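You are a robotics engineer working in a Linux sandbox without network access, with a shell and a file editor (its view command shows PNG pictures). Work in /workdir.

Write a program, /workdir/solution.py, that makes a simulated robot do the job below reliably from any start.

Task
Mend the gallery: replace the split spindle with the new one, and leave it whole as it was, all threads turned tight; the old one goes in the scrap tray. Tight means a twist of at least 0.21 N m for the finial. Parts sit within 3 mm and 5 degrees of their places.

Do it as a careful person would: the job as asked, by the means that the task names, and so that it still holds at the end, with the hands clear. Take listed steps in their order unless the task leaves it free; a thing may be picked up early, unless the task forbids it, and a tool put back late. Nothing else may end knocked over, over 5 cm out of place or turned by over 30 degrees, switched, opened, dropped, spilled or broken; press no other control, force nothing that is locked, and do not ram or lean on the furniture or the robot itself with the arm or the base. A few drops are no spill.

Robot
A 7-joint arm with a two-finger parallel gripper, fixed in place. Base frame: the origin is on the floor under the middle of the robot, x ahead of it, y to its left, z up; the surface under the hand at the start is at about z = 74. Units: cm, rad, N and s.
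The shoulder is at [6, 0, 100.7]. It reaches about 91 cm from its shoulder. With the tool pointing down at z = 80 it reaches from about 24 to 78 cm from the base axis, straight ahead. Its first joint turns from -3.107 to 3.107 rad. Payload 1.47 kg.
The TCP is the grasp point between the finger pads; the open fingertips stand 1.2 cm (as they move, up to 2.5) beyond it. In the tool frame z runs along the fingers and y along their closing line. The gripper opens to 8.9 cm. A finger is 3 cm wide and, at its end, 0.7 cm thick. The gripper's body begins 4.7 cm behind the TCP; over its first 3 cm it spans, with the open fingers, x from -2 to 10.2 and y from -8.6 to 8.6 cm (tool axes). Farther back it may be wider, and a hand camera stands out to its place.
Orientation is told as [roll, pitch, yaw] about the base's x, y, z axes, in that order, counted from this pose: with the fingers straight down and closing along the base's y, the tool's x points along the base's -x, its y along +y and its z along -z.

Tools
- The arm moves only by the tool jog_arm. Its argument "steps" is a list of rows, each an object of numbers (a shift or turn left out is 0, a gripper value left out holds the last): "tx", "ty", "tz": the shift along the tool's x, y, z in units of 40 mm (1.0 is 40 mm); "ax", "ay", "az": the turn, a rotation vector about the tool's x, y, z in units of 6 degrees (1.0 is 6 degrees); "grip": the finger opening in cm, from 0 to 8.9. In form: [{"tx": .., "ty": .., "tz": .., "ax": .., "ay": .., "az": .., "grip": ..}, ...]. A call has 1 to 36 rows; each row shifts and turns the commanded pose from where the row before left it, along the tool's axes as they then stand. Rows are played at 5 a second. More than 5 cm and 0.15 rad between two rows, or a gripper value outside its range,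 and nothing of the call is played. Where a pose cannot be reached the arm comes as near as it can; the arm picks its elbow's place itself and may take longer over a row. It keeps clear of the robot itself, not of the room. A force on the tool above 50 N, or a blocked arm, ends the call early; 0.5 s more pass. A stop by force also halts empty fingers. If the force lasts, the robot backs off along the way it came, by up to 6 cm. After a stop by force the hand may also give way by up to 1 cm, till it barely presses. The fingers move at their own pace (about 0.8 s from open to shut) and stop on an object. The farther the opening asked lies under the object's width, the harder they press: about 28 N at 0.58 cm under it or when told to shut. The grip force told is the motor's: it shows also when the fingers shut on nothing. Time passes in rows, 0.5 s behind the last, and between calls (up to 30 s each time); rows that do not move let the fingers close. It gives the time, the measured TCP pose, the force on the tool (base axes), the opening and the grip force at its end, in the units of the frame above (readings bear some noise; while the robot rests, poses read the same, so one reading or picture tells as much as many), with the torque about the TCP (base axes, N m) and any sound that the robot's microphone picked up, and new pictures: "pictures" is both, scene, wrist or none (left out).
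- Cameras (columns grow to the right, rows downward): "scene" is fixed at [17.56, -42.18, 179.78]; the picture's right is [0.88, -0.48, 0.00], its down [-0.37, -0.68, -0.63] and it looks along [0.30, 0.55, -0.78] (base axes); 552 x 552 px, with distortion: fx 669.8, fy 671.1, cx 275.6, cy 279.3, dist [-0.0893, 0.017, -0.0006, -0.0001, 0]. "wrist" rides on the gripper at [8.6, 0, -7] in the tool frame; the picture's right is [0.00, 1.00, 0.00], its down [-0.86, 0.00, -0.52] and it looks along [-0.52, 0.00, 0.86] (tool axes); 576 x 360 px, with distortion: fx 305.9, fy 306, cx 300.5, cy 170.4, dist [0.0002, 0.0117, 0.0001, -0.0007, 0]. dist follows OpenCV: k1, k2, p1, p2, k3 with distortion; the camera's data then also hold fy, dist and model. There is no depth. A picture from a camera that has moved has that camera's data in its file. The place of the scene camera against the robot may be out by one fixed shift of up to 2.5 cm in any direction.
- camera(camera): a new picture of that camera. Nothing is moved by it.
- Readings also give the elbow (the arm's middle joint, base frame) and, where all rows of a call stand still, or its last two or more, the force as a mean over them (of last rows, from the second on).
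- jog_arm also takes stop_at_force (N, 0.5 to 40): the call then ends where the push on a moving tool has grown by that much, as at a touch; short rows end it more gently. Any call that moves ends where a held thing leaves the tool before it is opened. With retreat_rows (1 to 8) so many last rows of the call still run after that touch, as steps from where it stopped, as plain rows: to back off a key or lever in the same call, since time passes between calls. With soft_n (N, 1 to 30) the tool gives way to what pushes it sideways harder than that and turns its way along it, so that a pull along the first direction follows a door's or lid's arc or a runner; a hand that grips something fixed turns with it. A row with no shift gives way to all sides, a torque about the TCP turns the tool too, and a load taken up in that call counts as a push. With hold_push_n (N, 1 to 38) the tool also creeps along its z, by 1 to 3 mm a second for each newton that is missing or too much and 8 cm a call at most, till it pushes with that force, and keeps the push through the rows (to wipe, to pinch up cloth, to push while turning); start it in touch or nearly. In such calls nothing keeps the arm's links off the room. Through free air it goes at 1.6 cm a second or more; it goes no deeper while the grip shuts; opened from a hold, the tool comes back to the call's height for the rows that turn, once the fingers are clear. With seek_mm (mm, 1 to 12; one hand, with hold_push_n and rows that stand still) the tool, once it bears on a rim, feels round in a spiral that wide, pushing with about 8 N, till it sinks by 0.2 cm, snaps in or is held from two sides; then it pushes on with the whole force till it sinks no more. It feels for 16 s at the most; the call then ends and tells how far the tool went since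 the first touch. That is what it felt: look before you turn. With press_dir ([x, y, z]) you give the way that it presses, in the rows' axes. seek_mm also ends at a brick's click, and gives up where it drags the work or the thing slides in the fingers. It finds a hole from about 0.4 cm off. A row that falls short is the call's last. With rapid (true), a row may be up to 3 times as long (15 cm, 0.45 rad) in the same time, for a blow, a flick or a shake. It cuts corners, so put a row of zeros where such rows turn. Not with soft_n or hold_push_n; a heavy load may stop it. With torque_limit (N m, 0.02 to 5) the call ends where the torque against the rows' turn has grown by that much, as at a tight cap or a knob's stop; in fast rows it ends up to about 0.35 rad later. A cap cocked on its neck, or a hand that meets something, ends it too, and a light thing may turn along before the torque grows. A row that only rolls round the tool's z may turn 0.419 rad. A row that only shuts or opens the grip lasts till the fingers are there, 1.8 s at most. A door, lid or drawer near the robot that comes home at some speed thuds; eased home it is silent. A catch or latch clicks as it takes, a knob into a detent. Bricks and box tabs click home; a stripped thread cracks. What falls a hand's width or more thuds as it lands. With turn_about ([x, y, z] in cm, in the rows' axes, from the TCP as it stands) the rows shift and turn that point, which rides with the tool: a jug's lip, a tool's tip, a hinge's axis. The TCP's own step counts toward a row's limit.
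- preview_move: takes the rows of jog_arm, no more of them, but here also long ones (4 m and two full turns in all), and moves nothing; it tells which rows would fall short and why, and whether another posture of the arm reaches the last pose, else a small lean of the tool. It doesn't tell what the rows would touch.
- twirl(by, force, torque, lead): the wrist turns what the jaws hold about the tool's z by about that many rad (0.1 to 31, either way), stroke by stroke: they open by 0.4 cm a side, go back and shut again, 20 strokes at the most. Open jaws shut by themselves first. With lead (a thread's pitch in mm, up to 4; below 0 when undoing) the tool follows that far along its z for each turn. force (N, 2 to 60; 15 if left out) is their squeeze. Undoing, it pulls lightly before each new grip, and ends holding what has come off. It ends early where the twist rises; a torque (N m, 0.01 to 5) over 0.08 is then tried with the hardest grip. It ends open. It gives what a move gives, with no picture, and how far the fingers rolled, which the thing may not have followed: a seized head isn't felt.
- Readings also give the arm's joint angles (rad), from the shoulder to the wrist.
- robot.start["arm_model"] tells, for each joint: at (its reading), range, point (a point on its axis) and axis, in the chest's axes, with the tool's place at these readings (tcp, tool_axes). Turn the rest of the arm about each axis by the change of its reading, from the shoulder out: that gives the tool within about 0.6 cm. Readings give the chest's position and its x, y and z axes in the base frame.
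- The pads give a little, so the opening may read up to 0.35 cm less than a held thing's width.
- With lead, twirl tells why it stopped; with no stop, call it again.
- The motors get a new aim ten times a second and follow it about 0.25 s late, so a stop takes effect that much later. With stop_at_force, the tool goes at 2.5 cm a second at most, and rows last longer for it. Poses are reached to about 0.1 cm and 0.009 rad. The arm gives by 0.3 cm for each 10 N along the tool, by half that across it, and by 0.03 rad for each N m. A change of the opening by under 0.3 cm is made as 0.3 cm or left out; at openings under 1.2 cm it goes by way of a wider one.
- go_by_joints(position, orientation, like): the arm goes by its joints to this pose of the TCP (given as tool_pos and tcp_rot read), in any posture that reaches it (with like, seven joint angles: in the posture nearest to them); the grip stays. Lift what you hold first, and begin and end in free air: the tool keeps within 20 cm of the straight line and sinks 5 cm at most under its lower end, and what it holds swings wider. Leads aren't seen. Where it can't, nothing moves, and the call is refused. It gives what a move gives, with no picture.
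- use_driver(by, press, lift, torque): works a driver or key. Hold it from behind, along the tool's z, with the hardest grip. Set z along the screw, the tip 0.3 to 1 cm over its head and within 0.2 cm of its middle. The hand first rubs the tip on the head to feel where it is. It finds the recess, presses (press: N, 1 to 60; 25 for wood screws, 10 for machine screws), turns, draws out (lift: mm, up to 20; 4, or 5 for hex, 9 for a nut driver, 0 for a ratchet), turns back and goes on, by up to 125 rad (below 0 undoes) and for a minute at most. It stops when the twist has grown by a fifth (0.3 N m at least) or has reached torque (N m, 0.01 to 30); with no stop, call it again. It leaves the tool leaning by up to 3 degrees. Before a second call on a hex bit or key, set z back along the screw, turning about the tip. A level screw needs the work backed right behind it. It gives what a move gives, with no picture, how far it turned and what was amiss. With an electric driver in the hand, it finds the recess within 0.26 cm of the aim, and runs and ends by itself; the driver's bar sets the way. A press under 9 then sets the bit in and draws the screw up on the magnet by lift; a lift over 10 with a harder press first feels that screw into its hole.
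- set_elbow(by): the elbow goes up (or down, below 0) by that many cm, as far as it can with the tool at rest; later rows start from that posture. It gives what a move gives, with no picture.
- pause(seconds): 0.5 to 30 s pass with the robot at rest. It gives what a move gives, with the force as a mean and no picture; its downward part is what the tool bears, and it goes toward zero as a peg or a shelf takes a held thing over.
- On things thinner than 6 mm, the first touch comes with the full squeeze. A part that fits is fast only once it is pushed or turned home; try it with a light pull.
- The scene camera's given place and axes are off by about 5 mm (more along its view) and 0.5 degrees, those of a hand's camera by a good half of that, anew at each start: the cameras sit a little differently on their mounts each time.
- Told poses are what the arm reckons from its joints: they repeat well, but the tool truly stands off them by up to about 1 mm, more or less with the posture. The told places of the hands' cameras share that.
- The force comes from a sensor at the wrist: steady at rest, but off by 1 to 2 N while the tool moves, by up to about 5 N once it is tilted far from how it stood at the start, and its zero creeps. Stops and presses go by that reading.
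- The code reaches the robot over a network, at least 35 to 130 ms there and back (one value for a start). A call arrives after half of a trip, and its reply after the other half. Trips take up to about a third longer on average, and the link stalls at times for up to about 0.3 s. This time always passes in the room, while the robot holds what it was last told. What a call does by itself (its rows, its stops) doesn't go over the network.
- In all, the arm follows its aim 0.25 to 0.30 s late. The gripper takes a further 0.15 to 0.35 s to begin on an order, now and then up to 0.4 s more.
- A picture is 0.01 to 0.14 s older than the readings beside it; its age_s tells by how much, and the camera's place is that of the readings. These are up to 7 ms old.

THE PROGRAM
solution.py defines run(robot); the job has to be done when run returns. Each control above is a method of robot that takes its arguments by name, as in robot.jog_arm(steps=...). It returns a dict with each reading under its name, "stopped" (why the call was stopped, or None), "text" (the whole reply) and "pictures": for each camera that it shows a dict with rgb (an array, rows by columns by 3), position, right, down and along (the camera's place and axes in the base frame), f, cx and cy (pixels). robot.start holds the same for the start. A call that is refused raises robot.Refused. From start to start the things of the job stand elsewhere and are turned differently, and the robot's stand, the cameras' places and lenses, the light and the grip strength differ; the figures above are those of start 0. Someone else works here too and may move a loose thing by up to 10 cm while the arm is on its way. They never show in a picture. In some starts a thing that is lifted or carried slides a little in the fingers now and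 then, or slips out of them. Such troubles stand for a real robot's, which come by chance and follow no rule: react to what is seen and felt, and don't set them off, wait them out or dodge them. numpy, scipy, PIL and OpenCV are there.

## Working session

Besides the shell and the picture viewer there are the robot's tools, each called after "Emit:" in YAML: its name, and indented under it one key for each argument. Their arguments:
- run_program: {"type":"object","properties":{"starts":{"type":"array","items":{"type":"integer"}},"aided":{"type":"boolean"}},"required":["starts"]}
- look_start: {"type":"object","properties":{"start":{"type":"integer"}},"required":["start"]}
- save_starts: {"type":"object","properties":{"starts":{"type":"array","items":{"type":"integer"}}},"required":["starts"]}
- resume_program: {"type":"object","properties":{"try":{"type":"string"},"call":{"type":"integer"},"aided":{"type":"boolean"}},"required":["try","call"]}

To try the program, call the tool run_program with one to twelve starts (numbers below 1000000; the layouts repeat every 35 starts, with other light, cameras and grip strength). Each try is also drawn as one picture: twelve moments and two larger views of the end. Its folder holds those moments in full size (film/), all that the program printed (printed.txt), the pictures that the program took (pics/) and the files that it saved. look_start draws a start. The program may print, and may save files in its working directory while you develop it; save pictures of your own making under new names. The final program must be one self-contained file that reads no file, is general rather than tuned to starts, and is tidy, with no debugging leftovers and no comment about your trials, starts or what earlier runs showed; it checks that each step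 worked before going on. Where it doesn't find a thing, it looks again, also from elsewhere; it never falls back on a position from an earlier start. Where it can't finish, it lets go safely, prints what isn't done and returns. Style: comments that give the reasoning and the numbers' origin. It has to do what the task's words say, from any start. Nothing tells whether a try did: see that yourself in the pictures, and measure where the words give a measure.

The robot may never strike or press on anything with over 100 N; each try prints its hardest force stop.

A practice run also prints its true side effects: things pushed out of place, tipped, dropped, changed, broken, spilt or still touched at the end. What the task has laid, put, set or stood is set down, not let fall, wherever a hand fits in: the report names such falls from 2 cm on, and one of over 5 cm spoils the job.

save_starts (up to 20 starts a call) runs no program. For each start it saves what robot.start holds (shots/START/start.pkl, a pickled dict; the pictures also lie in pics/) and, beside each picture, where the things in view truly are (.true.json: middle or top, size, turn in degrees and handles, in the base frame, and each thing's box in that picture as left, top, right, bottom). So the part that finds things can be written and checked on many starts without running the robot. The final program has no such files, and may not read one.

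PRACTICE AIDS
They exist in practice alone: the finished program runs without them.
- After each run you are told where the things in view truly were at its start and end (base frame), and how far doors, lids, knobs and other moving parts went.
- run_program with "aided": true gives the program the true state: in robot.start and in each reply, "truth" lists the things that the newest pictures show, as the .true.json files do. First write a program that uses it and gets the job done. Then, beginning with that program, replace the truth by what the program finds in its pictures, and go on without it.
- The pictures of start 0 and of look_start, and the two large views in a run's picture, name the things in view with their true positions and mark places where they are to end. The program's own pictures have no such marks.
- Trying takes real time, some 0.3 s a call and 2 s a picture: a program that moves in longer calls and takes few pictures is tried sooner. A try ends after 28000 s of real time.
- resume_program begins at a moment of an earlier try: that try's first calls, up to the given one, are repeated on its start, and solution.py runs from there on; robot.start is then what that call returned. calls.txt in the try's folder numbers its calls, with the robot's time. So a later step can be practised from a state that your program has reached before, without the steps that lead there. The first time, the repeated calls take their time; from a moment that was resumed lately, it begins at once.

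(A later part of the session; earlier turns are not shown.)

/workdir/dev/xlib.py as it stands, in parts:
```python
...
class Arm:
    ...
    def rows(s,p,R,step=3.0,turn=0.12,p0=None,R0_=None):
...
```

```bash
cat > /workdir/solution.py <<'EOF'
import numpy as np, os
def run(robot):
    s = robot.start
    def show(r):
        p = np.array(r['tool_pos'])
        f = [t for t in r.get('truth', []) if t['name'] == 'finial']
        f = min(f, key=lambda t: np.linalg.norm(np.array(t['centre']) - p)) if f else None
        print(r['t'], r['tool_pos'], round(np.degrees(r['tcp_rot'][2])), r['ft_force'], r['moment'], r['finger_gap'], r['grip_force'], f and (f['centre'], f['yaw'], f['tilt']), r['stopped'])
    k = int(os.getcwd().split('/')[-1].split('_')[0]) if os.getcwd().split('/')[-1][:3].isdigit() else 0
    z = np.diff(np.round(np.arange(14) * 0.00612 + 0.0025 * (k % 4 - 1.5), 2))
    print(k, z)
    r = robot.jog_arm(steps=[{'az': -0.3846 / np.radians(6), 'tz': -float(tz) / 4} for tz in z], pictures='none'); show(r)
EOF
```

```text
(no output)
```

Emit:
resume_program:
  try: "053_start120"
  call: 76
  aided: true

```text
start 120: the program ran to its end; ended at 164 s after 1 calls; force stops 0; side effects: gallery finial1 is still touched; picture: runs/061_start120/film.png
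truly, at the start (base frame, cm): spindle middle [48.0, 41.0, 78.5], turned -90.0 degrees; spindle middle [48.0, 36.0, 78.5], turned -90.0 degrees; spindle middle [48.0, 31.0, 78.5], turned -90.0 degrees; spindle middle [46.9, 60.2, 78.7], turned -75.0 degrees; spindle middle [48.0, 21.0, 78.5], turned -90.0 degrees; top rail middle [48.0, 31.0, 82.0], turned -90.0 degrees; capping middle [48.0, 31.0, 83.2], turned -90.0 degrees; finial middle [48.0, 46.0, 85.7], turned -90.0 degrees; finial middle [48.0, 16.0, 85.7], turned -90.0 degrees; split spindle middle [48.0, 26.0, 78.5], turned -90.0 degrees; scrap tray top [52.0, 1.0, 74.4], turned -90.0 degrees
truly, at the end (base frame, cm): spindle middle [48.0, 41.0, 78.5], turned -90.0 degrees; spindle middle [48.0, 36.0, 78.5], turned -90.0 degrees; spindle middle [48.0, 31.0, 78.5], turned -90.0 degrees; spindle middle [46.9, 60.2, 78.7], turned -75.0 degrees; top rail middle [48.0, 31.0, 82.0], turned -90.0 degrees; capping middle [48.0, 31.0, 83.2], turned -90.0 degrees; finial middle [48.0, 46.0, 85.8], turned -168.0 degrees; finial middle [37.0, 2.1, 75.9], turned -124.0 degrees; scrap tray top [52.0, 1.0, 74.4], turned -90.0 degrees; spindle block middle [46.9, 60.2, 75.2], turned -70.0 degrees; leaflet middle [79.7, 31.1, 87.3], turned -88.0 degrees
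61 [0.   0.01 0.01 0.   0.01 0.01 0.   0.01 0.   0.01 0.01 0.   0.01]
164.2 [47.98, 45.99, 86.64] 11 [-1.5, -0.1, -0.3] [-0.04, -0.13, 0.03] 2.67 28.0 ([48.0, 46.0, 85.8], -168.0, 0) None
```

Emit:
resume_program:
  try: "053_start120"
  call: 76
  aided: true

```text
start 120: the program ran to its end; ended at 164 s after 1 calls; force stops 0; side effects: gallery finial1 is still touched; picture: runs/062_start120/film.png
truly, at the start (base frame, cm): spindle middle [48.0, 41.0, 78.5], turned -90.0 degrees; spindle middle [48.0, 36.0, 78.5], turned -90.0 degrees; spindle middle [48.0, 31.0, 78.5], turned -90.0 degrees; spindle middle [46.9, 60.2, 78.7], turned -75.0 degrees; spindle middle [48.0, 21.0, 78.5], turned -90.0 degrees; top rail middle [48.0, 31.0, 82.0], turned -90.0 degrees; capping middle [48.0, 31.0, 83.2], turned -90.0 degrees; finial middle [48.0, 46.0, 85.7], turned -90.0 degrees; finial middle [48.0, 16.0, 85.7], turned -90.0 degrees; split spindle middle [48.0, 26.0, 78.5], turned -90.0 degrees; scrap tray top [52.0, 1.0, 74.4], turned -90.0 degrees
truly, at the end (base frame, cm): spindle middle [48.0, 41.0, 78.5], turned -90.0 degrees; spindle middle [48.0, 36.0, 78.5], turned -90.0 degrees; spindle middle [48.0, 31.0, 78.5], turned -90.0 degrees; spindle middle [46.9, 60.2, 78.7], turned -75.0 degrees; top rail middle [48.0, 31.0, 82.0], turned -90.0 degrees; capping middle [48.0, 31.0, 83.2], turned -90.0 degrees; finial middle [48.0, 46.0, 85.7], turned -152.0 degrees; finial middle [37.0, 2.1, 75.9], turned -124.0 degrees; scrap tray top [52.0, 1.0, 74.4], turned -90.0 degrees; spindle block middle [46.9, 60.2, 75.2], turned -70.0 degrees; leaflet middle [79.7, 31.1, 87.3], turned -88.0 degrees
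62 [0.01 0.   0.01 0.01 0.   0.01 0.   0.01 0.01 0.   0.01 0.   0.01]
164.2 [48.05, 45.98, 86.59] 11 [-1.1, 0.2, -0.5] [-0.13, -0.14, -0.25] 2.73 27.8 ([48.0, 46.0, 85.7], -152.0, 0) None
```

Emit:
resume_program:
  try: "053_start120"
  call: 76
  aided: true

```text
start 120: the program ran to its end; ended at 164 s after 1 calls; force stops 0; side effects: gallery finial1 is still touched; picture: runs/063_start120/film.png
truly, at the start (base frame, cm): spindle middle [48.0, 41.0, 78.5], turned -90.0 degrees; spindle middle [48.0, 36.0, 78.5], turned -90.0 degrees; spindle middle [48.0, 31.0, 78.5], turned -90.0 degrees; spindle middle [46.9, 60.2, 78.7], turned -75.0 degrees; spindle middle [48.0, 21.0, 78.5], turned -90.0 degrees; top rail middle [48.0, 31.0, 82.0], turned -90.0 degrees; capping middle [48.0, 31.0, 83.2], turned -90.0 degrees; finial middle [48.0, 46.0, 85.7], turned -90.0 degrees; finial middle [48.0, 16.0, 85.7], turned -90.0 degrees; split spindle middle [48.0, 26.0, 78.5], turned -90.0 degrees; scrap tray top [52.0, 1.0, 74.4], turned -90.0 degrees
truly, at the end (base frame, cm): spindle middle [48.0, 41.0, 78.5], turned -90.0 degrees; spindle middle [48.0, 36.0, 78.5], turned -90.0 degrees; spindle middle [48.0, 31.0, 78.5], turned -90.0 degrees; spindle middle [46.9, 60.2, 78.7], turned -75.0 degrees; top rail middle [48.0, 31.0, 82.0], turned -90.0 degrees; capping middle [48.0, 31.0, 83.2], turned -90.0 degrees; finial middle [48.0, 46.0, 85.8], turned -168.0 degrees; finial middle [37.0, 2.1, 75.9], turned -124.0 degrees; scrap tray top [52.0, 1.0, 74.4], turned -90.0 degrees; spindle block middle [46.9, 60.2, 75.2], turned -70.0 degrees; leaflet middle [79.7, 31.1, 87.3], turned -88.0 degrees
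63 [0.01 0.01 0.   0.01 0.   0.01 0.01 0.   0.01 0.   0.01 0.01 0.  ]
164.2 [47.98, 45.99, 86.64] 11 [-1.5, -0.5, -0.4] [-0.01, -0.12, 0.03] 2.67 28.0 ([48.0, 46.0, 85.8], -168.0, 0) None
```

Emit:
resume_program:
  try: "053_start120"
  call: 76
  aided: true

```text
start 120: the program ran to its end; ended at 164 s after 1 calls; force stops 0; side effects: gallery finial1 is still touched; picture: runs/064_start120/film.png
truly, at the start (base frame, cm): spindle middle [48.0, 41.0, 78.5], turned -90.0 degrees; spindle middle [48.0, 36.0, 78.5], turned -90.0 degrees; spindle middle [48.0, 31.0, 78.5], turned -90.0 degrees; spindle middle [46.9, 60.2, 78.7], turned -75.0 degrees; spindle middle [48.0, 21.0, 78.5], turned -90.0 degrees; top rail middle [48.0, 31.0, 82.0], turned -90.0 degrees; capping middle [48.0, 31.0, 83.2], turned -90.0 degrees; finial middle [48.0, 46.0, 85.7], turned -90.0 degrees; finial middle [48.0, 16.0, 85.7], turned -90.0 degrees; split spindle middle [48.0, 26.0, 78.5], turned -90.0 degrees; scrap tray top [52.0, 1.0, 74.4], turned -90.0 degrees
truly, at the end (base frame, cm): spindle middle [48.0, 41.0, 78.5], turned -90.0 degrees; spindle middle [48.0, 36.0, 78.5], turned -90.0 degrees; spindle middle [48.0, 31.0, 78.5], turned -90.0 degrees; spindle middle [46.9, 60.2, 78.7], turned -75.0 degrees; top rail middle [48.0, 31.0, 82.0], turned -90.0 degrees; capping middle [48.0, 31.0, 83.2], turned -90.0 degrees; finial middle [48.0, 46.0, 85.8], turned -168.0 degrees; finial middle [37.0, 2.1, 75.9], turned -124.0 degrees; scrap tray top [52.0, 1.0, 74.4], turned -90.0 degrees; spindle block middle [46.9, 60.2, 75.2], turned -70.0 degrees; leaflet middle [79.7, 31.1, 87.3], turned -88.0 degrees
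64 [0.   0.01 0.   0.01 0.01 0.   0.01 0.01 0.   0.01 0.   0.01 0.01]
164.2 [47.98, 45.99, 86.64] 11 [-1.5, -0.1, -0.3] [-0.04, -0.13, 0.03] 2.67 28.0 ([48.0, 46.0, 85.8], -168.0, 0) None
```

```bash
cat > /workdir/solution.py <<'EOF'
import numpy as np, os
def run(robot):
    s = robot.start
    def show(r):
        p = np.array(r['tool_pos'])
        f = [t for t in r.get('truth', []) if t['name'] == 'finial']
        f = min(f, key=lambda t: np.linalg.norm(np.array(t['centre']) - p)) if f else None
        print(r['t'], r['tool_pos'], round(np.degrees(r['tcp_rot'][2])), r['ft_force'], r['moment'], r['finger_gap'], r['grip_force'], f and (f['centre'], f['yaw'], f['tilt'], f['foot_top_z']), r['stopped'])
    k = int(os.getcwd().split('/')[-1].split('_')[0])
    z = np.diff(np.round(np.arange(14) * 0.00612 + 0.0025 * (62 % 4 - 1.5), 2))[:(2, 4, 7, 10)[k % 4]]
    print(k, z)
    r = robot.jog_arm(steps=[{'az': -0.3846 / np.radians(6), 'tz': -float(tz) / 4} for tz in z], pictures='none'); show(r)
EOF
```

```text
(no output)
```

Emit:
resume_program:
  try: "053_start120"
  call: 76
  aided: true

```text
start 120: the program ran to its end; ended at 162 s after 1 calls; force stops 0; side effects: gallery finial1 is still touched; picture: runs/065_start120/film.png
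truly, at the start (base frame, cm): spindle middle [48.0, 41.0, 78.5], turned -90.0 degrees; spindle middle [48.0, 36.0, 78.5], turned -90.0 degrees; spindle middle [48.0, 31.0, 78.5], turned -90.0 degrees; spindle middle [46.9, 60.2, 78.7], turned -75.0 degrees; spindle middle [48.0, 21.0, 78.5], turned -90.0 degrees; top rail middle [48.0, 31.0, 82.0], turned -90.0 degrees; capping middle [48.0, 31.0, 83.2], turned -90.0 degrees; finial middle [48.0, 46.0, 85.7], turned -90.0 degrees; finial middle [48.0, 16.0, 85.7], turned -90.0 degrees; split spindle middle [48.0, 26.0, 78.5], turned -90.0 degrees; scrap tray top [52.0, 1.0, 74.4], turned -90.0 degrees
truly, at the end (base frame, cm): spindle middle [48.0, 41.0, 78.5], turned -90.0 degrees; spindle middle [48.0, 36.0, 78.5], turned -90.0 degrees; spindle middle [48.0, 31.0, 78.5], turned -90.0 degrees; spindle middle [46.9, 60.2, 78.7], turned -75.0 degrees; top rail middle [48.0, 31.0, 82.0], turned -90.0 degrees; capping middle [48.0, 31.0, 83.2], turned -90.0 degrees; finial middle [48.0, 46.0, 85.8], turned -6.0 degrees; finial middle [37.0, 2.1, 75.9], turned -124.0 degrees; scrap tray top [52.0, 1.0, 74.4], turned -90.0 degrees; spindle block middle [46.9, 60.2, 75.2], turned -70.0 degrees; leaflet middle [79.7, 31.1, 87.3], turned -88.0 degrees
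65 [0.01 0.   0.01 0.01]
162.4 [48.03, 45.98, 86.59] 173 [-0.7, 0.5, 0.0] [-0.06, -0.11, 0.03] 2.67 27.9 ([48.0, 46.0, 85.8], -6.0, 0, [83.8, 87.7]) None
```

Emit:
resume_program:
  try: "053_start120"
  call: 76
  aided: true

```text
start 120: the program ran to its end; ended at 163 s after 1 calls; force stops 0; side effects: gallery finial1 is still touched; picture: runs/066_start120/film.png
truly, at the start (base frame, cm): spindle middle [48.0, 41.0, 78.5], turned -90.0 degrees; spindle middle [48.0, 36.0, 78.5], turned -90.0 degrees; spindle middle [48.0, 31.0, 78.5], turned -90.0 degrees; spindle middle [46.9, 60.2, 78.7], turned -75.0 degrees; spindle middle [48.0, 21.0, 78.5], turned -90.0 degrees; top rail middle [48.0, 31.0, 82.0], turned -90.0 degrees; capping middle [48.0, 31.0, 83.2], turned -90.0 degrees; finial middle [48.0, 46.0, 85.7], turned -90.0 degrees; finial middle [48.0, 16.0, 85.7], turned -90.0 degrees; split spindle middle [48.0, 26.0, 78.5], turned -90.0 degrees; scrap tray top [52.0, 1.0, 74.4], turned -90.0 degrees
truly, at the end (base frame, cm): spindle middle [48.0, 41.0, 78.5], turned -90.0 degrees; spindle middle [48.0, 31.0, 78.5], turned -90.0 degrees; spindle middle [46.9, 60.2, 78.7], turned -75.0 degrees; capping middle [48.0, 31.0, 83.2], turned -90.0 degrees; finial middle [48.0, 46.0, 85.8], turned 59.0 degrees; finial middle [37.0, 2.1, 75.9], turned -124.0 degrees; split spindle middle [48.0, 26.0, 78.5], turned -90.0 degrees; scrap tray top [52.0, 1.0, 74.4], turned -90.0 degrees; spindle block middle [46.9, 60.2, 75.2], turned -70.0 degrees; leaflet middle [79.7, 31.1, 87.3], turned -88.0 degrees
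66 [0.01 0.   0.01 0.01 0.   0.01 0.  ]
163.0 [48.02, 46.0, 86.61] -121 [-1.1, -0.1, -0.3] [0.01, -0.09, 0.02] 2.67 27.9 ([48.0, 46.0, 85.8], 59.0, 0, [83.8, 87.7]) None
```

Emit:
resume_program:
  try: "053_start120"
  call: 76
  aided: true

```text
start 120: the program ran to its end; ended at 164 s after 1 calls; force stops 0; side effects: gallery finial1 is still touched; picture: runs/067_start120/film.png
truly, at the start (base frame, cm): spindle middle [48.0, 41.0, 78.5], turned -90.0 degrees; spindle middle [48.0, 36.0, 78.5], turned -90.0 degrees; spindle middle [48.0, 31.0, 78.5], turned -90.0 degrees; spindle middle [46.9, 60.2, 78.7], turned -75.0 degrees; spindle middle [48.0, 21.0, 78.5], turned -90.0 degrees; top rail middle [48.0, 31.0, 82.0], turned -90.0 degrees; capping middle [48.0, 31.0, 83.2], turned -90.0 degrees; finial middle [48.0, 46.0, 85.7], turned -90.0 degrees; finial middle [48.0, 16.0, 85.7], turned -90.0 degrees; split spindle middle [48.0, 26.0, 78.5], turned -90.0 degrees; scrap tray top [52.0, 1.0, 74.4], turned -90.0 degrees
truly, at the end (base frame, cm): spindle middle [48.0, 41.0, 78.5], turned -90.0 degrees; spindle middle [48.0, 36.0, 78.5], turned -90.0 degrees; spindle middle [48.0, 31.0, 78.5], turned -90.0 degrees; spindle middle [46.9, 60.2, 78.7], turned -75.0 degrees; spindle middle [48.0, 21.0, 78.5], turned -90.0 degrees; capping middle [48.0, 31.0, 83.2], turned -90.0 degrees; finial middle [48.0, 46.0, 85.8], turned 126.0 degrees; finial middle [37.0, 2.1, 75.9], turned -124.0 degrees; split spindle middle [48.0, 26.0, 78.5], turned -90.0 degrees; scrap tray top [52.0, 1.0, 74.4], turned -90.0 degrees; spindle block middle [46.9, 60.2, 75.2], turned -70.0 degrees; leaflet middle [79.7, 31.1, 87.3], turned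 -88.0 degrees
67 [0.01 0.   0.01 0.01 0.   0.01 0.   0.01 0.01 0.  ]
163.6 [47.99, 46.02, 86.63] -55 [-1.5, 0.1, 0.1] [0.0, -0.1, 0.01] 2.67 28.0 ([48.0, 46.0, 85.8], 126.0, 0, [83.9, 87.8]) None
```

Emit:
resume_program:
  try: "053_start120"
  call: 76
  aided: true

```text
start 120: the program ran to its end; ended at 162 s after 1 calls; force stops 0; side effects: gallery finial1 is still touched; picture: runs/068_start120/film.png
truly, at the start (base frame, cm): spindle middle [48.0, 41.0, 78.5], turned -90.0 degrees; spindle middle [48.0, 36.0, 78.5], turned -90.0 degrees; spindle middle [48.0, 31.0, 78.5], turned -90.0 degrees; spindle middle [46.9, 60.2, 78.7], turned -75.0 degrees; spindle middle [48.0, 21.0, 78.5], turned -90.0 degrees; top rail middle [48.0, 31.0, 82.0], turned -90.0 degrees; capping middle [48.0, 31.0, 83.2], turned -90.0 degrees; finial middle [48.0, 46.0, 85.7], turned -90.0 degrees; finial middle [48.0, 16.0, 85.7], turned -90.0 degrees; split spindle middle [48.0, 26.0, 78.5], turned -90.0 degrees; scrap tray top [52.0, 1.0, 74.4], turned -90.0 degrees
truly, at the end (base frame, cm): spindle middle [48.0, 41.0, 78.5], turned -90.0 degrees; spindle middle [48.0, 36.0, 78.5], turned -90.0 degrees; spindle middle [46.9, 60.2, 78.7], turned -75.0 degrees; spindle middle [48.0, 21.0, 78.5], turned -90.0 degrees; capping middle [48.0, 31.0, 83.2], turned -90.0 degrees; finial middle [48.0, 46.0, 85.8], turned -50.0 degrees; finial middle [37.0, 2.1, 75.9], turned -124.0 degrees; scrap tray top [52.0, 1.0, 74.4], turned -90.0 degrees; spindle block middle [46.9, 60.2, 75.2], turned -70.0 degrees; leaflet middle [79.7, 31.1, 87.3], turned -88.0 degrees
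68 [0.01 0.  ]
162.0 [48.02, 45.96, 86.57] 129 [-0.1, 0.2, -0.5] [-0.04, -0.09, 0.03] 2.67 27.9 ([48.0, 46.0, 85.8], -50.0, 0, [83.8, 87.7]) None
```

```bash
cd /workdir; sed -i 's/\[:(2, 4, 7, 10)\[k % 4\]\]/[:(11, 12)[k % 2]]/' solution.py; grep -n "z = " solution.py
```

```text
10:    z = np.diff(np.round(np.arange(14) * 0.00612 + 0.0025 * (62 % 4 - 1.5), 2))[:(11, 12)[k % 2]]
```

Emit:
resume_program:
  try: "053_start120"
  call: 76
  aided: true

```text
start 120: the program ran to its end; ended at 164 s after 1 calls; force stops 0; side effects: gallery finial1 is still touched; picture: runs/069_start120/film.png
truly, at the start (base frame, cm): spindle middle [48.0, 41.0, 78.5], turned -90.0 degrees; spindle middle [48.0, 36.0, 78.5], turned -90.0 degrees; spindle middle [48.0, 31.0, 78.5], turned -90.0 degrees; spindle middle [46.9, 60.2, 78.7], turned -75.0 degrees; spindle middle [48.0, 21.0, 78.5], turned -90.0 degrees; top rail middle [48.0, 31.0, 82.0], turned -90.0 degrees; capping middle [48.0, 31.0, 83.2], turned -90.0 degrees; finial middle [48.0, 46.0, 85.7], turned -90.0 degrees; finial middle [48.0, 16.0, 85.7], turned -90.0 degrees; split spindle middle [48.0, 26.0, 78.5], turned -90.0 degrees; scrap tray top [52.0, 1.0, 74.4], turned -90.0 degrees
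truly, at the end (base frame, cm): spindle middle [48.0, 41.0, 78.5], turned -90.0 degrees; spindle middle [48.0, 36.0, 78.5], turned -90.0 degrees; spindle middle [48.0, 31.0, 78.5], turned -90.0 degrees; spindle middle [46.9, 60.2, 78.7], turned -75.0 degrees; top rail middle [48.0, 31.0, 82.0], turned -90.0 degrees; capping middle [48.0, 31.0, 83.2], turned -90.0 degrees; finial middle [48.0, 46.0, 85.8], turned 170.0 degrees; finial middle [37.0, 2.1, 75.9], turned -124.0 degrees; split spindle middle [48.0, 26.0, 78.5], turned -90.0 degrees; scrap tray top [52.0, 1.0, 74.4], turned -90.0 degrees; spindle block middle [46.9, 60.2, 75.2], turned -70.0 degrees; leaflet middle [79.7, 31.1, 87.3], turned -88.0 degrees
69 [0.01 0.   0.01 0.01 0.   0.01 0.   0.01 0.01 0.   0.01 0.  ]
164.0 [47.98, 46.0, 86.64] -11 [-1.3, -0.4, -0.2] [-0.01, -0.06, 0.03] 2.67 28.0 ([48.0, 46.0, 85.8], 170.0, 0, [83.9, 87.8]) None
```

Emit:
resume_program:
  try: "053_start120"
  call: 76
  aided: true

```text
start 120: the program ran to its end; ended at 165 s after 1 calls; force stops 0; side effects: gallery finial1 is still touched; picture: runs/070_start120/film.png
truly, at the start (base frame, cm): spindle middle [48.0, 41.0, 78.5], turned -90.0 degrees; spindle middle [48.0, 36.0, 78.5], turned -90.0 degrees; spindle middle [48.0, 31.0, 78.5], turned -90.0 degrees; spindle middle [46.9, 60.2, 78.7], turned -75.0 degrees; spindle middle [48.0, 21.0, 78.5], turned -90.0 degrees; top rail middle [48.0, 31.0, 82.0], turned -90.0 degrees; capping middle [48.0, 31.0, 83.2], turned -90.0 degrees; finial middle [48.0, 46.0, 85.7], turned -90.0 degrees; finial middle [48.0, 16.0, 85.7], turned -90.0 degrees; split spindle middle [48.0, 26.0, 78.5], turned -90.0 degrees; scrap tray top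 [52.0, 1.0, 74.4], turned -90.0 degrees
truly, at the end (base frame, cm): spindle middle [48.0, 41.0, 78.5], turned -90.0 degrees; spindle middle [48.0, 36.0, 78.5], turned -90.0 degrees; spindle middle [48.0, 31.0, 78.5], turned -90.0 degrees; spindle middle [46.9, 60.2, 78.7], turned -75.0 degrees; spindle middle [48.0, 21.0, 78.5], turned -90.0 degrees; top rail middle [48.0, 31.0, 82.0], turned -90.0 degrees; capping middle [48.0, 31.0, 83.2], turned -90.0 degrees; finial middle [48.0, 46.0, 85.7], turned -152.0 degrees; finial middle [37.0, 2.1, 75.9], turned -124.0 degrees; split spindle middle [48.0, 26.0, 78.5], turned -90.0 degrees; scrap tray top [52.0, 1.0, 74.4], turned -90.0 degrees; spindle block middle [46.9, 60.2, 75.2], turned -70.0 degrees; leaflet middle [79.7, 31.1, 87.3], turned -88.0 degrees
70 [0.01 0.   0.01 0.01 0.   0.01 0.   0.01 0.01 0.   0.01]
164.7 [48.0, 45.98, 86.58] -33 [-1.6, 1.1, -0.5] [-0.19, 0.0, 0.02] 2.73 27.9 ([48.0, 46.0, 85.7], -152.0, 0, [83.8, 87.7]) None
```

```bash
cat > /workdir/solution.py <<'EOF'
import numpy as np, os, time
def run(robot):
    def fin(r):
        p = np.array(r['tool_pos'])
        f = [t for t in r.get('truth', []) if t['name'] == 'finial']
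        return min(f, key=lambda t: np.linalg.norm(np.array(t['centre']) - p))
    def show(r, *a):
        f = fin(r)
        print(*a, r['t'], r['tool_pos'], round(np.degrees(r['tcp_rot'][2])), r['ft_force'], r['moment'], r['finger_gap'], (f['centre'], f['yaw'], f['foot_top_z']), r['stopped'])
    rng = np.random.default_rng(1)
    r = robot.jog_arm(steps=[{}, {}, {}], pictures='wrist'); show(r)
    ang, z = 0.0, 0.0
    def go(to, step=0.385):
        nonlocal ang, z
        n = int(np.ceil(abs(to - ang) / step)); rows = []
        for a in np.linspace(ang, to, n + 1)[1:]:
            dz = round(a / (2 * np.pi) * 0.1 - z, 2); z += dz
            rows.append({'az': -(a - ang) / np.radians(6), 'tz': -dz / 4}); ang = a
        return robot.jog_arm(steps=rows, pictures='none')
    r = go(1.0, 0.1); show(r)
    off = lambda r: (fin(r)['yaw'] - np.degrees(r['tcp_rot'][2]) + 180) % 360 - 180
    last = off(r); t0 = time.time()
    for i in range(120):
        to = rng.uniform(3.5, 5.0) if i % 2 == 0 else rng.uniform(1.0, 2.0)
        r = go(to)
        if abs((off(r) - last + 180) % 360 - 180) > 6:
            show(r, 'GLITCH', i, round(to, 2)); break
        last = off(r)
    show(r, 'end', i, time.time() - t0)
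EOF
```

```text
(no output)
```

Emit:
resume_program:
  try: "053_start120"
  call: 76
  aided: true

```text
start 120: the program ran to its end; ended at 435 s after 122 calls; force stops 0; side effects: gallery finial1 is still touched; picture: runs/071_start120/film.png
truly, at the start (base frame, cm): spindle middle [48.0, 41.0, 78.5], turned -90.0 degrees; spindle middle [48.0, 36.0, 78.5], turned -90.0 degrees; spindle middle [48.0, 31.0, 78.5], turned -90.0 degrees; spindle middle [46.9, 60.2, 78.7], turned -75.0 degrees; spindle middle [48.0, 21.0, 78.5], turned -90.0 degrees; top rail middle [48.0, 31.0, 82.0], turned -90.0 degrees; capping middle [48.0, 31.0, 83.2], turned -90.0 degrees; finial middle [48.0, 46.0, 85.7], turned -90.0 degrees; finial middle [48.0, 16.0, 85.7], turned -90.0 degrees; split spindle middle [48.0, 26.0, 78.5], turned -90.0 degrees; scrap tray top [52.0, 1.0, 74.4], turned -90.0 degrees
truly, at the end (base frame, cm): spindle middle [48.0, 41.0, 78.5], turned -90.0 degrees; spindle middle [48.0, 36.0, 78.5], turned -90.0 degrees; spindle middle [48.0, 31.0, 78.5], turned -90.0 degrees; spindle middle [46.9, 60.2, 78.7], turned -75.0 degrees; top rail middle [48.0, 31.0, 82.0], turned -90.0 degrees; capping middle [48.0, 31.0, 83.2], turned -90.0 degrees; finial middle [48.0, 46.0, 85.8], turned -12.0 degrees; finial middle [37.0, 2.1, 75.9], turned -124.0 degrees; scrap tray top [52.0, 1.0, 74.4], turned -90.0 degrees; spindle block middle [46.9, 60.2, 75.2], turned -70.0 degrees; leaflet middle [79.7, 31.1, 87.3], turned -88.0 degrees
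162.2 [48.0, 45.99, 86.57] 85 [0.5, 0.1, 0.0] [-0.07, 0.01, 0.06] 2.73 ([48.0, 46.0, 85.7], -90.0, [83.8, 87.7]) None
164.9 [48.03, 45.96, 86.58] 142 [-0.2, 0.0, 0.0] [-0.01, -0.07, 0.0] 2.67 ([48.0, 46.0, 85.8], -38.0, [83.8, 87.7]) None
end 119 313.9466643333435 434.9 [47.92, 46.01, 86.55] 168 [-2.5, 2.2, -1.0] [0.02, -0.14, -0.02] 2.67 ([48.0, 46.0, 85.8], -12.0, [83.8, 87.7]) None
```

```bash
cat > /workdir/solution.py <<'EOF'
import numpy as np, os, time
def run(robot):
    def fin(r):
        p = np.array(r['tool_pos'])
        f = [t for t in r.get('truth', []) if t['name'] == 'finial']
        return min(f, key=lambda t: np.linalg.norm(np.array(t['centre']) - p))
    def show(r, *a):
        f = fin(r)
        print(*a, r['t'], r['tool_pos'], round(np.degrees(r['tcp_rot'][2])), r['ft_force'], r['moment'], r['finger_gap'], (f['centre'][2], f['yaw']), r['stopped'])
    k = int(os.getcwd().split('/')[-1].split('_')[0])
    rng = np.random.default_rng(k)
    ang, z = 0.0, 0.0
    def go(to, step=0.385, pictures='none'):
        nonlocal ang, z
        n = int(np.ceil(abs(to - ang) / step)); rows = []; ph = rng.uniform(-0.005, 0.005)
        for a in np.linspace(ang, to, n + 1)[1:]:
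            dz = round(a / (2 * np.pi) * 0.1 - z + ph, 2); z += dz
            rows.append({'az': -(a - ang) / np.radians(6), 'tz': -dz / 4}); ang = a
        return robot.jog_arm(steps=rows, pictures=pictures)
    off = lambda r: (fin(r)['yaw'] - np.degrees(r['tcp_rot'][2]) + 180) % 360 - 180
    last = -179; seen = []
    for i in range(40):
        r = go(rng.uniform(4.2, 5.0), pictures='wrist' if i == 0 else 'none')
        d = (off(r) - last + 180) % 360 - 180; seen.append(round(d))
        if abs(d) > 15:
            show(r, 'GLITCH', i); break
        r = go(0.0)
        robot.jog_arm(steps=[{'grip': 3.7}], pictures='none'); r = robot.jog_arm(steps=[{'grip': 0}], pictures='none')
        last = off(r)
    show(r, 'end', i); print(seen)
EOF
```

```text
(no output)
```

Emit:
resume_program:
  try: "053_start120"
  call: 76
  aided: true

```text
start 120: the program ran to its end; ended at 517 s after 160 calls; force stops 0; side effects: gallery finial1 is still touched; picture: runs/072_start120/film.png
truly, at the start (base frame, cm): spindle middle [48.0, 41.0, 78.5], turned -90.0 degrees; spindle middle [48.0, 36.0, 78.5], turned -90.0 degrees; spindle middle [48.0, 31.0, 78.5], turned -90.0 degrees; spindle middle [46.9, 60.2, 78.7], turned -75.0 degrees; spindle middle [48.0, 21.0, 78.5], turned -90.0 degrees; top rail middle [48.0, 31.0, 82.0], turned -90.0 degrees; capping middle [48.0, 31.0, 83.2], turned -90.0 degrees; finial middle [48.0, 46.0, 85.7], turned -90.0 degrees; finial middle [48.0, 16.0, 85.7], turned -90.0 degrees; split spindle middle [48.0, 26.0, 78.5], turned -90.0 degrees; scrap tray top [52.0, 1.0, 74.4], turned -90.0 degrees
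truly, at the end (base frame, cm): spindle middle [46.9, 60.2, 78.7], turned -75.0 degrees; capping middle [48.0, 31.0, 83.2], turned -90.0 degrees; finial middle [48.0, 46.0, 85.7], turned -94.0 degrees; finial middle [37.0, 2.1, 75.9], turned -124.0 degrees; scrap tray top [52.0, 1.0, 74.4], turned -90.0 degrees; spindle block middle [46.9, 60.2, 75.2], turned -70.0 degrees; leaflet middle [79.7, 31.1, 87.3], turned -88.0 degrees
end 39 517.2 [48.0, 46.03, 86.56] 84 [-1.1, -0.5, -0.5] [-0.05, -0.15, 0.02] 2.67 (85.7, -94.0) None
[-1, -2, -2, -2, -3, -3, -3, -2, -2, -2, -3, -2, -2, -3, -2, -2, -2, -2, -3, -3, -2, -2, -3, -3, -2, -2, -2, -2, -3, -2, -2, -2, -3, -2, -2, -2, -3, -2, -2, -2]
```

```bash
cd /workdir; python3 - <<'EOF'
s = open('solution.py').read()
i = s.index("    last = -179")
s = s[:i] + '''    to = rng.uniform(4.2, 4.68)
    r = go(to, 0.13, 'wrist'); show(r, round(to, 2), 'GLITCH' if abs((off(r) + 179 + 180) % 360 - 180) > 15 else 'ok')
'''
open('solution.py', 'w').write(s)
EOF
tail -5 solution.py
```

```text
            rows.append({'az': -(a - ang) / np.radians(6), 'tz': -dz / 4}); ang = a
        return robot.jog_arm(steps=rows, pictures=pictures)
    off = lambda r: (fin(r)['yaw'] - np.degrees(r['tcp_rot'][2]) + 180) % 360 - 180
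    to = rng.uniform(4.2, 4.68)
    r = go(to, 0.13, 'wrist'); show(r, round(to, 2), 'GLITCH' if abs((off(r) + 179 + 180) % 360 - 180) > 15 else 'ok')
```

Emit:
resume_program:
  try: "053_start120"
  call: 76
  aided: true

```text
start 120: the program ran to its end; ended at 169 s after 1 calls; force stops 0; side effects: gallery finial1 is still touched; picture: runs/073_start120/film.png
truly, at the start (base frame, cm): spindle middle [48.0, 41.0, 78.5], turned -90.0 degrees; spindle middle [48.0, 36.0, 78.5], turned -90.0 degrees; spindle middle [48.0, 31.0, 78.5], turned -90.0 degrees; spindle middle [46.9, 60.2, 78.7], turned -75.0 degrees; spindle middle [48.0, 21.0, 78.5], turned -90.0 degrees; top rail middle [48.0, 31.0, 82.0], turned -90.0 degrees; capping middle [48.0, 31.0, 83.2], turned -90.0 degrees; finial middle [48.0, 46.0, 85.7], turned -90.0 degrees; finial middle [48.0, 16.0, 85.7], turned -90.0 degrees; split spindle middle [48.0, 26.0, 78.5], turned -90.0 degrees; scrap tray top [52.0, 1.0, 74.4], turned -90.0 degrees
truly, at the end (base frame, cm): spindle middle [48.0, 41.0, 78.5], turned -90.0 degrees; spindle middle [48.0, 36.0, 78.5], turned -90.0 degrees; spindle middle [48.0, 31.0, 78.5], turned -90.0 degrees; spindle middle [46.9, 60.2, 78.7], turned -75.0 degrees; spindle middle [48.0, 21.0, 78.5], turned -90.0 degrees; top rail middle [48.0, 31.0, 82.0], turned -90.0 degrees; capping middle [48.0, 31.0, 83.2], turned -90.0 degrees; finial middle [48.0, 46.0, 85.8], turned 159.0 degrees; finial middle [37.0, 2.1, 75.9], turned -124.0 degrees; split spindle middle [48.0, 26.0, 78.5], turned -90.0 degrees; scrap tray top [52.0, 1.0, 74.4], turned -90.0 degrees; spindle block middle [46.9, 60.2, 75.2], turned -70.0 degrees; leaflet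 middle [79.7, 31.1, 87.3], turned -88.0 degrees
4.44 ok 168.6 [47.98, 46.01, 86.64] -21 [-0.9, -0.1, -0.5] [-0.02, -0.11, 0.01] 2.67 (85.8, 159.0) None
```

Emit:
resume_program:
  try: "053_start120"
  call: 76
  aided: true

```text
start 120: the program ran to its end; ended at 169 s after 1 calls; force stops 0; side effects: gallery finial1 is still touched; picture: runs/074_start120/film.png
truly, at the start (base frame, cm): spindle middle [48.0, 41.0, 78.5], turned -90.0 degrees; spindle middle [48.0, 36.0, 78.5], turned -90.0 degrees; spindle middle [48.0, 31.0, 78.5], turned -90.0 degrees; spindle middle [46.9, 60.2, 78.7], turned -75.0 degrees; spindle middle [48.0, 21.0, 78.5], turned -90.0 degrees; top rail middle [48.0, 31.0, 82.0], turned -90.0 degrees; capping middle [48.0, 31.0, 83.2], turned -90.0 degrees; finial middle [48.0, 46.0, 85.7], turned -90.0 degrees; finial middle [48.0, 16.0, 85.7], turned -90.0 degrees; split spindle middle [48.0, 26.0, 78.5], turned -90.0 degrees; scrap tray top [52.0, 1.0, 74.4], turned -90.0 degrees
truly, at the end (base frame, cm): spindle middle [48.0, 41.0, 78.5], turned -90.0 degrees; spindle middle [48.0, 36.0, 78.5], turned -90.0 degrees; spindle middle [48.0, 31.0, 78.5], turned -90.0 degrees; spindle middle [46.9, 60.2, 78.7], turned -75.0 degrees; top rail middle [48.0, 31.0, 82.0], turned -90.0 degrees; capping middle [48.0, 31.0, 83.2], turned -90.0 degrees; finial middle [48.0, 46.0, 85.8], turned 170.0 degrees; finial middle [37.0, 2.1, 75.9], turned -124.0 degrees; split spindle middle [48.0, 26.0, 78.5], turned -90.0 degrees; scrap tray top [52.0, 1.0, 74.4], turned -90.0 degrees; spindle block middle [46.9, 60.2, 75.2], turned -70.0 degrees; leaflet middle [79.7, 31.1, 87.3], turned -88.0 degrees
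4.63 ok 168.8 [47.98, 46.0, 86.64] -10 [-1.0, 0.4, -0.5] [-0.05, -0.13, -0.02] 2.67 (85.8, 170.0) None
```

Emit:
resume_program:
  try: "053_start120"
  call: 76
  aided: true

```text
start 120: the program ran to its end; ended at 168 s after 1 calls; force stops 0; side effects: gallery finial1 is still touched; picture: runs/075_start120/film.png
truly, at the start (base frame, cm): spindle middle [48.0, 41.0, 78.5], turned -90.0 degrees; spindle middle [48.0, 36.0, 78.5], turned -90.0 degrees; spindle middle [48.0, 31.0, 78.5], turned -90.0 degrees; spindle middle [46.9, 60.2, 78.7], turned -75.0 degrees; spindle middle [48.0, 21.0, 78.5], turned -90.0 degrees; top rail middle [48.0, 31.0, 82.0], turned -90.0 degrees; capping middle [48.0, 31.0, 83.2], turned -90.0 degrees; finial middle [48.0, 46.0, 85.7], turned -90.0 degrees; finial middle [48.0, 16.0, 85.7], turned -90.0 degrees; split spindle middle [48.0, 26.0, 78.5], turned -90.0 degrees; scrap tray top [52.0, 1.0, 74.4], turned -90.0 degrees
truly, at the end (base frame, cm): spindle middle [48.0, 41.0, 78.5], turned -90.0 degrees; spindle middle [48.0, 36.0, 78.5], turned -90.0 degrees; spindle middle [48.0, 31.0, 78.5], turned -90.0 degrees; spindle middle [46.9, 60.2, 78.7], turned -75.0 degrees; spindle middle [48.0, 21.0, 78.5], turned -90.0 degrees; top rail middle [48.0, 31.0, 82.0], turned -90.0 degrees; capping middle [48.0, 31.0, 83.2], turned -90.0 degrees; finial middle [48.0, 46.0, 85.8], turned 151.0 degrees; finial middle [37.0, 2.1, 75.9], turned -124.0 degrees; split spindle middle [48.0, 26.0, 78.5], turned -90.0 degrees; scrap tray top [52.0, 1.0, 74.4], turned -90.0 degrees; spindle block middle [46.9, 60.2, 75.2], turned -70.0 degrees; leaflet middle [79.7, 31.1, 87.3], turned -88.0 degrees
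4.3 ok 168.4 [47.98, 46.01, 86.63] -29 [-0.7, -0.1, 0.0] [0.0, -0.04, 0.02] 2.67 (85.8, 151.0) None
```

Emit:
resume_program:
  try: "053_start120"
  call: 76
  aided: true

```text
start 120: the program ran to its end; ended at 169 s after 1 calls; force stops 0; side effects: gallery finial1 is still touched; picture: runs/076_start120/film.png
truly, at the start (base frame, cm): spindle middle [48.0, 41.0, 78.5], turned -90.0 degrees; spindle middle [48.0, 36.0, 78.5], turned -90.0 degrees; spindle middle [48.0, 31.0, 78.5], turned -90.0 degrees; spindle middle [46.9, 60.2, 78.7], turned -75.0 degrees; spindle middle [48.0, 21.0, 78.5], turned -90.0 degrees; top rail middle [48.0, 31.0, 82.0], turned -90.0 degrees; capping middle [48.0, 31.0, 83.2], turned -90.0 degrees; finial middle [48.0, 46.0, 85.7], turned -90.0 degrees; finial middle [48.0, 16.0, 85.7], turned -90.0 degrees; split spindle middle [48.0, 26.0, 78.5], turned -90.0 degrees; scrap tray top [52.0, 1.0, 74.4], turned -90.0 degrees
truly, at the end (base frame, cm): spindle middle [48.0, 41.0, 78.5], turned -90.0 degrees; spindle middle [48.0, 36.0, 78.5], turned -90.0 degrees; spindle middle [48.0, 31.0, 78.5], turned -90.0 degrees; spindle middle [46.9, 60.2, 78.7], turned -75.0 degrees; top rail middle [48.0, 31.0, 82.0], turned -90.0 degrees; capping middle [48.0, 31.0, 83.2], turned -90.0 degrees; finial middle [48.0, 46.0, 85.8], turned 168.0 degrees; finial middle [37.0, 2.1, 75.9], turned -124.0 degrees; split spindle middle [48.0, 26.0, 78.5], turned -90.0 degrees; scrap tray top [52.0, 1.0, 74.4], turned -90.0 degrees; spindle block middle [46.9, 60.2, 75.2], turned -70.0 degrees; leaflet middle [79.7, 31.1, 87.3], turned -88.0 degrees
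4.59 ok 168.8 [47.98, 46.0, 86.64] -13 [-1.1, -0.3, -0.5] [0.02, -0.06, 0.03] 2.67 (85.8, 168.0) None
```

Emit:
resume_program:
  try: "053_start120"
  call: 76
  aided: true

```text
start 120: the program ran to its end; ended at 169 s after 1 calls; force stops 0; side effects: gallery finial1 is still touched; picture: runs/077_start120/film.png
truly, at the start (base frame, cm): spindle middle [48.0, 41.0, 78.5], turned -90.0 degrees; spindle middle [48.0, 36.0, 78.5], turned -90.0 degrees; spindle middle [48.0, 31.0, 78.5], turned -90.0 degrees; spindle middle [46.9, 60.2, 78.7], turned -75.0 degrees; spindle middle [48.0, 21.0, 78.5], turned -90.0 degrees; top rail middle [48.0, 31.0, 82.0], turned -90.0 degrees; capping middle [48.0, 31.0, 83.2], turned -90.0 degrees; finial middle [48.0, 46.0, 85.7], turned -90.0 degrees; finial middle [48.0, 16.0, 85.7], turned -90.0 degrees; split spindle middle [48.0, 26.0, 78.5], turned -90.0 degrees; scrap tray top [52.0, 1.0, 74.4], turned -90.0 degrees
truly, at the end (base frame, cm): spindle middle [48.0, 41.0, 78.5], turned -90.0 degrees; spindle middle [48.0, 36.0, 78.5], turned -90.0 degrees; spindle middle [48.0, 31.0, 78.5], turned -90.0 degrees; spindle middle [46.9, 60.2, 78.7], turned -75.0 degrees; top rail middle [48.0, 31.0, 82.0], turned -90.0 degrees; capping middle [48.0, 31.0, 83.2], turned -90.0 degrees; finial middle [48.0, 46.0, 85.8], turned 167.0 degrees; finial middle [37.0, 2.1, 75.9], turned -124.0 degrees; split spindle middle [48.0, 26.0, 78.5], turned -90.0 degrees; scrap tray top [52.0, 1.0, 74.4], turned -90.0 degrees; spindle block middle [46.9, 60.2, 75.2], turned -70.0 degrees; leaflet middle [79.7, 31.1, 87.3], turned -88.0 degrees
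4.58 ok 168.8 [47.98, 46.0, 86.64] -14 [-1.0, -0.8, -0.5] [0.08, -0.03, 0.0] 2.67 (85.8, 167.0) None
```

Emit:
resume_program:
  try: "053_start120"
  call: 76
  aided: true

```text
start 120: the program ran to its end; ended at 168 s after 1 calls; force stops 0; side effects: gallery finial1 is still touched; picture: runs/078_start120/film.png
truly, at the start (base frame, cm): spindle middle [48.0, 41.0, 78.5], turned -90.0 degrees; spindle middle [48.0, 36.0, 78.5], turned -90.0 degrees; spindle middle [48.0, 31.0, 78.5], turned -90.0 degrees; spindle middle [46.9, 60.2, 78.7], turned -75.0 degrees; spindle middle [48.0, 21.0, 78.5], turned -90.0 degrees; top rail middle [48.0, 31.0, 82.0], turned -90.0 degrees; capping middle [48.0, 31.0, 83.2], turned -90.0 degrees; finial middle [48.0, 46.0, 85.7], turned -90.0 degrees; finial middle [48.0, 16.0, 85.7], turned -90.0 degrees; split spindle middle [48.0, 26.0, 78.5], turned -90.0 degrees; scrap tray top [52.0, 1.0, 74.4], turned -90.0 degrees
truly, at the end (base frame, cm): spindle middle [48.0, 41.0, 78.5], turned -90.0 degrees; spindle middle [48.0, 36.0, 78.5], turned -90.0 degrees; spindle middle [48.0, 31.0, 78.5], turned -90.0 degrees; spindle middle [46.9, 60.2, 78.7], turned -75.0 degrees; spindle middle [48.0, 21.0, 78.5], turned -90.0 degrees; top rail middle [48.0, 31.0, 82.0], turned -90.0 degrees; capping middle [48.0, 31.0, 83.2], turned -90.0 degrees; finial middle [48.0, 46.0, 85.8], turned 157.0 degrees; finial middle [37.0, 2.1, 75.9], turned -124.0 degrees; split spindle middle [48.0, 26.0, 78.5], turned -90.0 degrees; scrap tray top [52.0, 1.0, 74.4], turned -90.0 degrees; spindle block middle [46.9, 60.2, 75.2], turned -70.0 degrees; leaflet middle [79.7, 31.1, 87.3], turned -88.0 degrees
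4.4 ok 168.4 [47.98, 46.01, 86.64] -23 [-0.7, -0.1, 0.2] [-0.03, -0.05, 0.03] 2.67 (85.8, 157.0) None
```

```bash
cd /workdir; grep -h TWIST runs/04*/log.txt | head -12; cat > /workdir/solution.py <<'EOF'
import numpy as np, os, time
def run(robot):
    def fin(r):
        p = np.array(r['tool_pos'])
        f = [t for t in r.get('truth', []) if t['name'] == 'finial']
        return min(f, key=lambda t: np.linalg.norm(np.array(t['centre']) - p))
    def show(r, *a):
        f = fin(r)
        print(*a, r['t'], r['tool_pos'], round(np.degrees(r['tcp_rot'][2])), r['ft_force'], r['moment'], r['finger_gap'], (f['centre'][2], f['yaw']), r['stopped'])
    A = 1 / np.radians(6)
    j = lambda rows, **k: robot.jog_arm(steps=rows, pictures='none', **k)
    r = robot.jog_arm(steps=[{}], pictures='wrist'); show(r)
    def stroke(name, step, total=3.0, tz=0, reps=2, **k):
        for _ in range(reps):
            n = int(round(total / step))
            r = j([{'az': -step * A, 'tz': tz / 4 / n}] * n, **k); show(r, name)
            j([{'grip': 3.7}]); j([{'az': step * n / 8 * A, 'tz': -tz / 4 / 8}] * 8); j([{'grip': 0}])
    stroke('slow', 0.1)
    j([{'grip': 3.7}]); j([{'tz': 0.3 / 4}]); j([{'grip': 0}])
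    stroke('deep slow', 0.1)
    stroke('deep fast', 0.375)
    stroke('deep pull', 0.1, tz=-0.6)
    stroke('deep rapid', 0.43, rapid=True)
    stroke('deep rapid 1', 1.0, rapid=True)
EOF
```

```text
TWIST 0.280 0.038 49.000 48.000
TWIST 0.323 0.049 38.000 30.000
TWIST 0.323 -0.013 31.000 27.000
TWIST 0.293 -0.016 27.000 24.000
TWIST 0.310 -0.014 48.000 29.000
TWIST 0.287 -0.017 -4.000 -8.000
TWIST 0.287 0.036 64.000 50.000
TWIST 0.280 0.030 64.000 51.000
TWIST 0.260 0.021 56.000 54.000
TWIST 0.277 0.033 62.000 40.000
TWIST 0.300 -0.008 31.000 24.000
TWIST 0.287 -0.027 28.000 14.000
```

Emit:
resume_program:
  try: "053_start120"
  call: 80
  aided: true

```text
start 120: the program crashed; ended at 272 s after 45 calls; force stops 0; side effects: gallery finial1 is still touched; picture: runs/079_start120/film.png
truly, at the start (base frame, cm): spindle middle [48.0, 41.0, 78.5], turned -90.0 degrees; spindle middle [48.0, 36.0, 78.5], turned -90.0 degrees; spindle middle [48.0, 31.0, 78.5], turned -90.0 degrees; spindle middle [46.9, 60.2, 78.7], turned -75.0 degrees; spindle middle [48.0, 21.0, 78.5], turned -90.0 degrees; top rail middle [48.0, 31.0, 82.0], turned -90.0 degrees; capping middle [48.0, 31.0, 83.2], turned -90.0 degrees; finial middle [48.0, 46.0, 85.7], turned -90.0 degrees; finial middle [48.0, 16.0, 85.7], turned -90.0 degrees; split spindle middle [48.0, 26.0, 78.5], turned -90.0 degrees; scrap tray top [52.0, 1.0, 74.4], turned -90.0 degrees
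truly, at the end (base frame, cm): spindle middle [46.9, 60.2, 78.7], turned -75.0 degrees; spindle middle [48.0, 21.0, 78.5], turned -90.0 degrees; capping middle [48.0, 31.0, 83.2], turned -90.0 degrees; finial middle [48.0, 46.0, 85.8], turned 116.0 degrees; finial middle [37.0, 2.1, 75.9], turned -124.0 degrees; scrap tray top [52.0, 1.0, 74.4], turned -90.0 degrees; spindle block middle [46.9, 60.2, 75.2], turned -70.0 degrees; leaflet middle [79.7, 31.1, 87.3], turned -88.0 degrees
170.9 [48.0, 45.97, 86.66] 84 [-2.4, -1.1, 0.2] [-0.05, -0.05, 0.01] 2.73 (85.7, -152.0) None
slow 177.6 [48.0, 46.03, 86.59] -104 [0.1, 0.4, -0.3] [-0.03, -0.01, 0.01] 2.73 (85.7, -151.0) None
slow 189.1 [48.01, 45.99, 86.57] -104 [0.2, 0.2, -0.3] [0.0, 0.01, -0.01] 2.73 (85.7, -150.0) None
deep slow 204.4 [48.01, 45.99, 86.31] -104 [-0.7, 0.2, 0.1] [-0.02, -0.13, -0.07] 2.73 (85.7, -146.0) None
deep slow 215.7 [48.0, 45.97, 86.32] -104 [-0.3, -0.2, 0.9] [0.01, -0.04, -0.23] 2.73 (85.7, -141.0) None
deep fast 222.8 [48.0, 45.99, 86.33] -104 [-1.7, 0.1, 0.0] [0.04, -0.06, -0.29] 2.67 (85.7, -133.0) None
deep fast 229.8 [48.0, 46.0, 86.34] -104 [-2.0, -1.7, -0.3] [-0.02, -0.17, -0.03] 2.67 (85.7, -126.0) None
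deep pull 241.3 [48.01, 46.02, 86.82] -104 [-1.2, -0.7, -3.6] [-0.01, -0.16, -0.05] 2.73 (85.7, -126.0) None
deep pull 253.0 [48.02, 46.03, 86.76] -104 [-1.4, -0.5, -3.6] [0.06, -0.1, -0.07] 2.73 (85.7, -124.0) None
deep rapid 259.9 [48.03, 46.03, 86.32] -103 [-0.7, 0.0, 2.1] [-0.03, -0.05, 0.01] 2.73 (85.8, -56.0) None
deep rapid 266.9 [47.99, 45.95, 86.37] -103 [-0.5, 0.1, 2.0] [0.07, -0.04, -0.03] 2.73 (85.8, 116.0) None
Traceback (most recent call last):
  File "solution.py", line 24, in run
    stroke('deep rapid 1', 1.0, rapid=True)
    ~~~~~~^^^^^^^^^^^^^^^^^^^^^^^^^^^^^^^^^
  File "solution.py", line 16, in stroke
    r = j([{'az': -step * A, 'tz': tz / 4 / n}] * n, **k); show(r, name)
  File "solution.py", line 11, in <lambda>
    j = lambda rows, **k: robot.jog_arm(steps=rows, pictures='none', **k)
                          ~~~~~~~~~~~~~^^^^^^^^^^^^^^^^^^^^^^^^^^^^^^^^^^
Refused: row 1 steps farther than a row can; nothing moved
```

```bash
cd /workdir; python3 - <<'EOF'
import glob, re, collections
tot = collections.Counter()
for f in sorted(glob.glob('runs/0[34]*/log.txt')):
    L = open(f).read().split('\n'); seq = []
    for l in L:
        if "'torque_limit': 0.15" in l:
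            n = int(l.split()[2]); seq.append(('S' if 'torque grew' in l or 'stopped' in l else '.', n))
        if l.startswith('TWIST') and seq:
            s = ''.join(a for a, _ in seq); tot[(seq[0][1], s[:-1].count('S'))] += 1
            if s[:-1].count('S'): print(f, seq[0][1], s)
            seq = []
print(sorted(tot.items()))
EOF
grep -h "torque_limit" runs/046*/log.txt | tail -3 | cut -c1-330
```

```text
[((13, 0), 53), ((17, 0), 13)]grep: runs/046*/log.txt: No such file or directory
```

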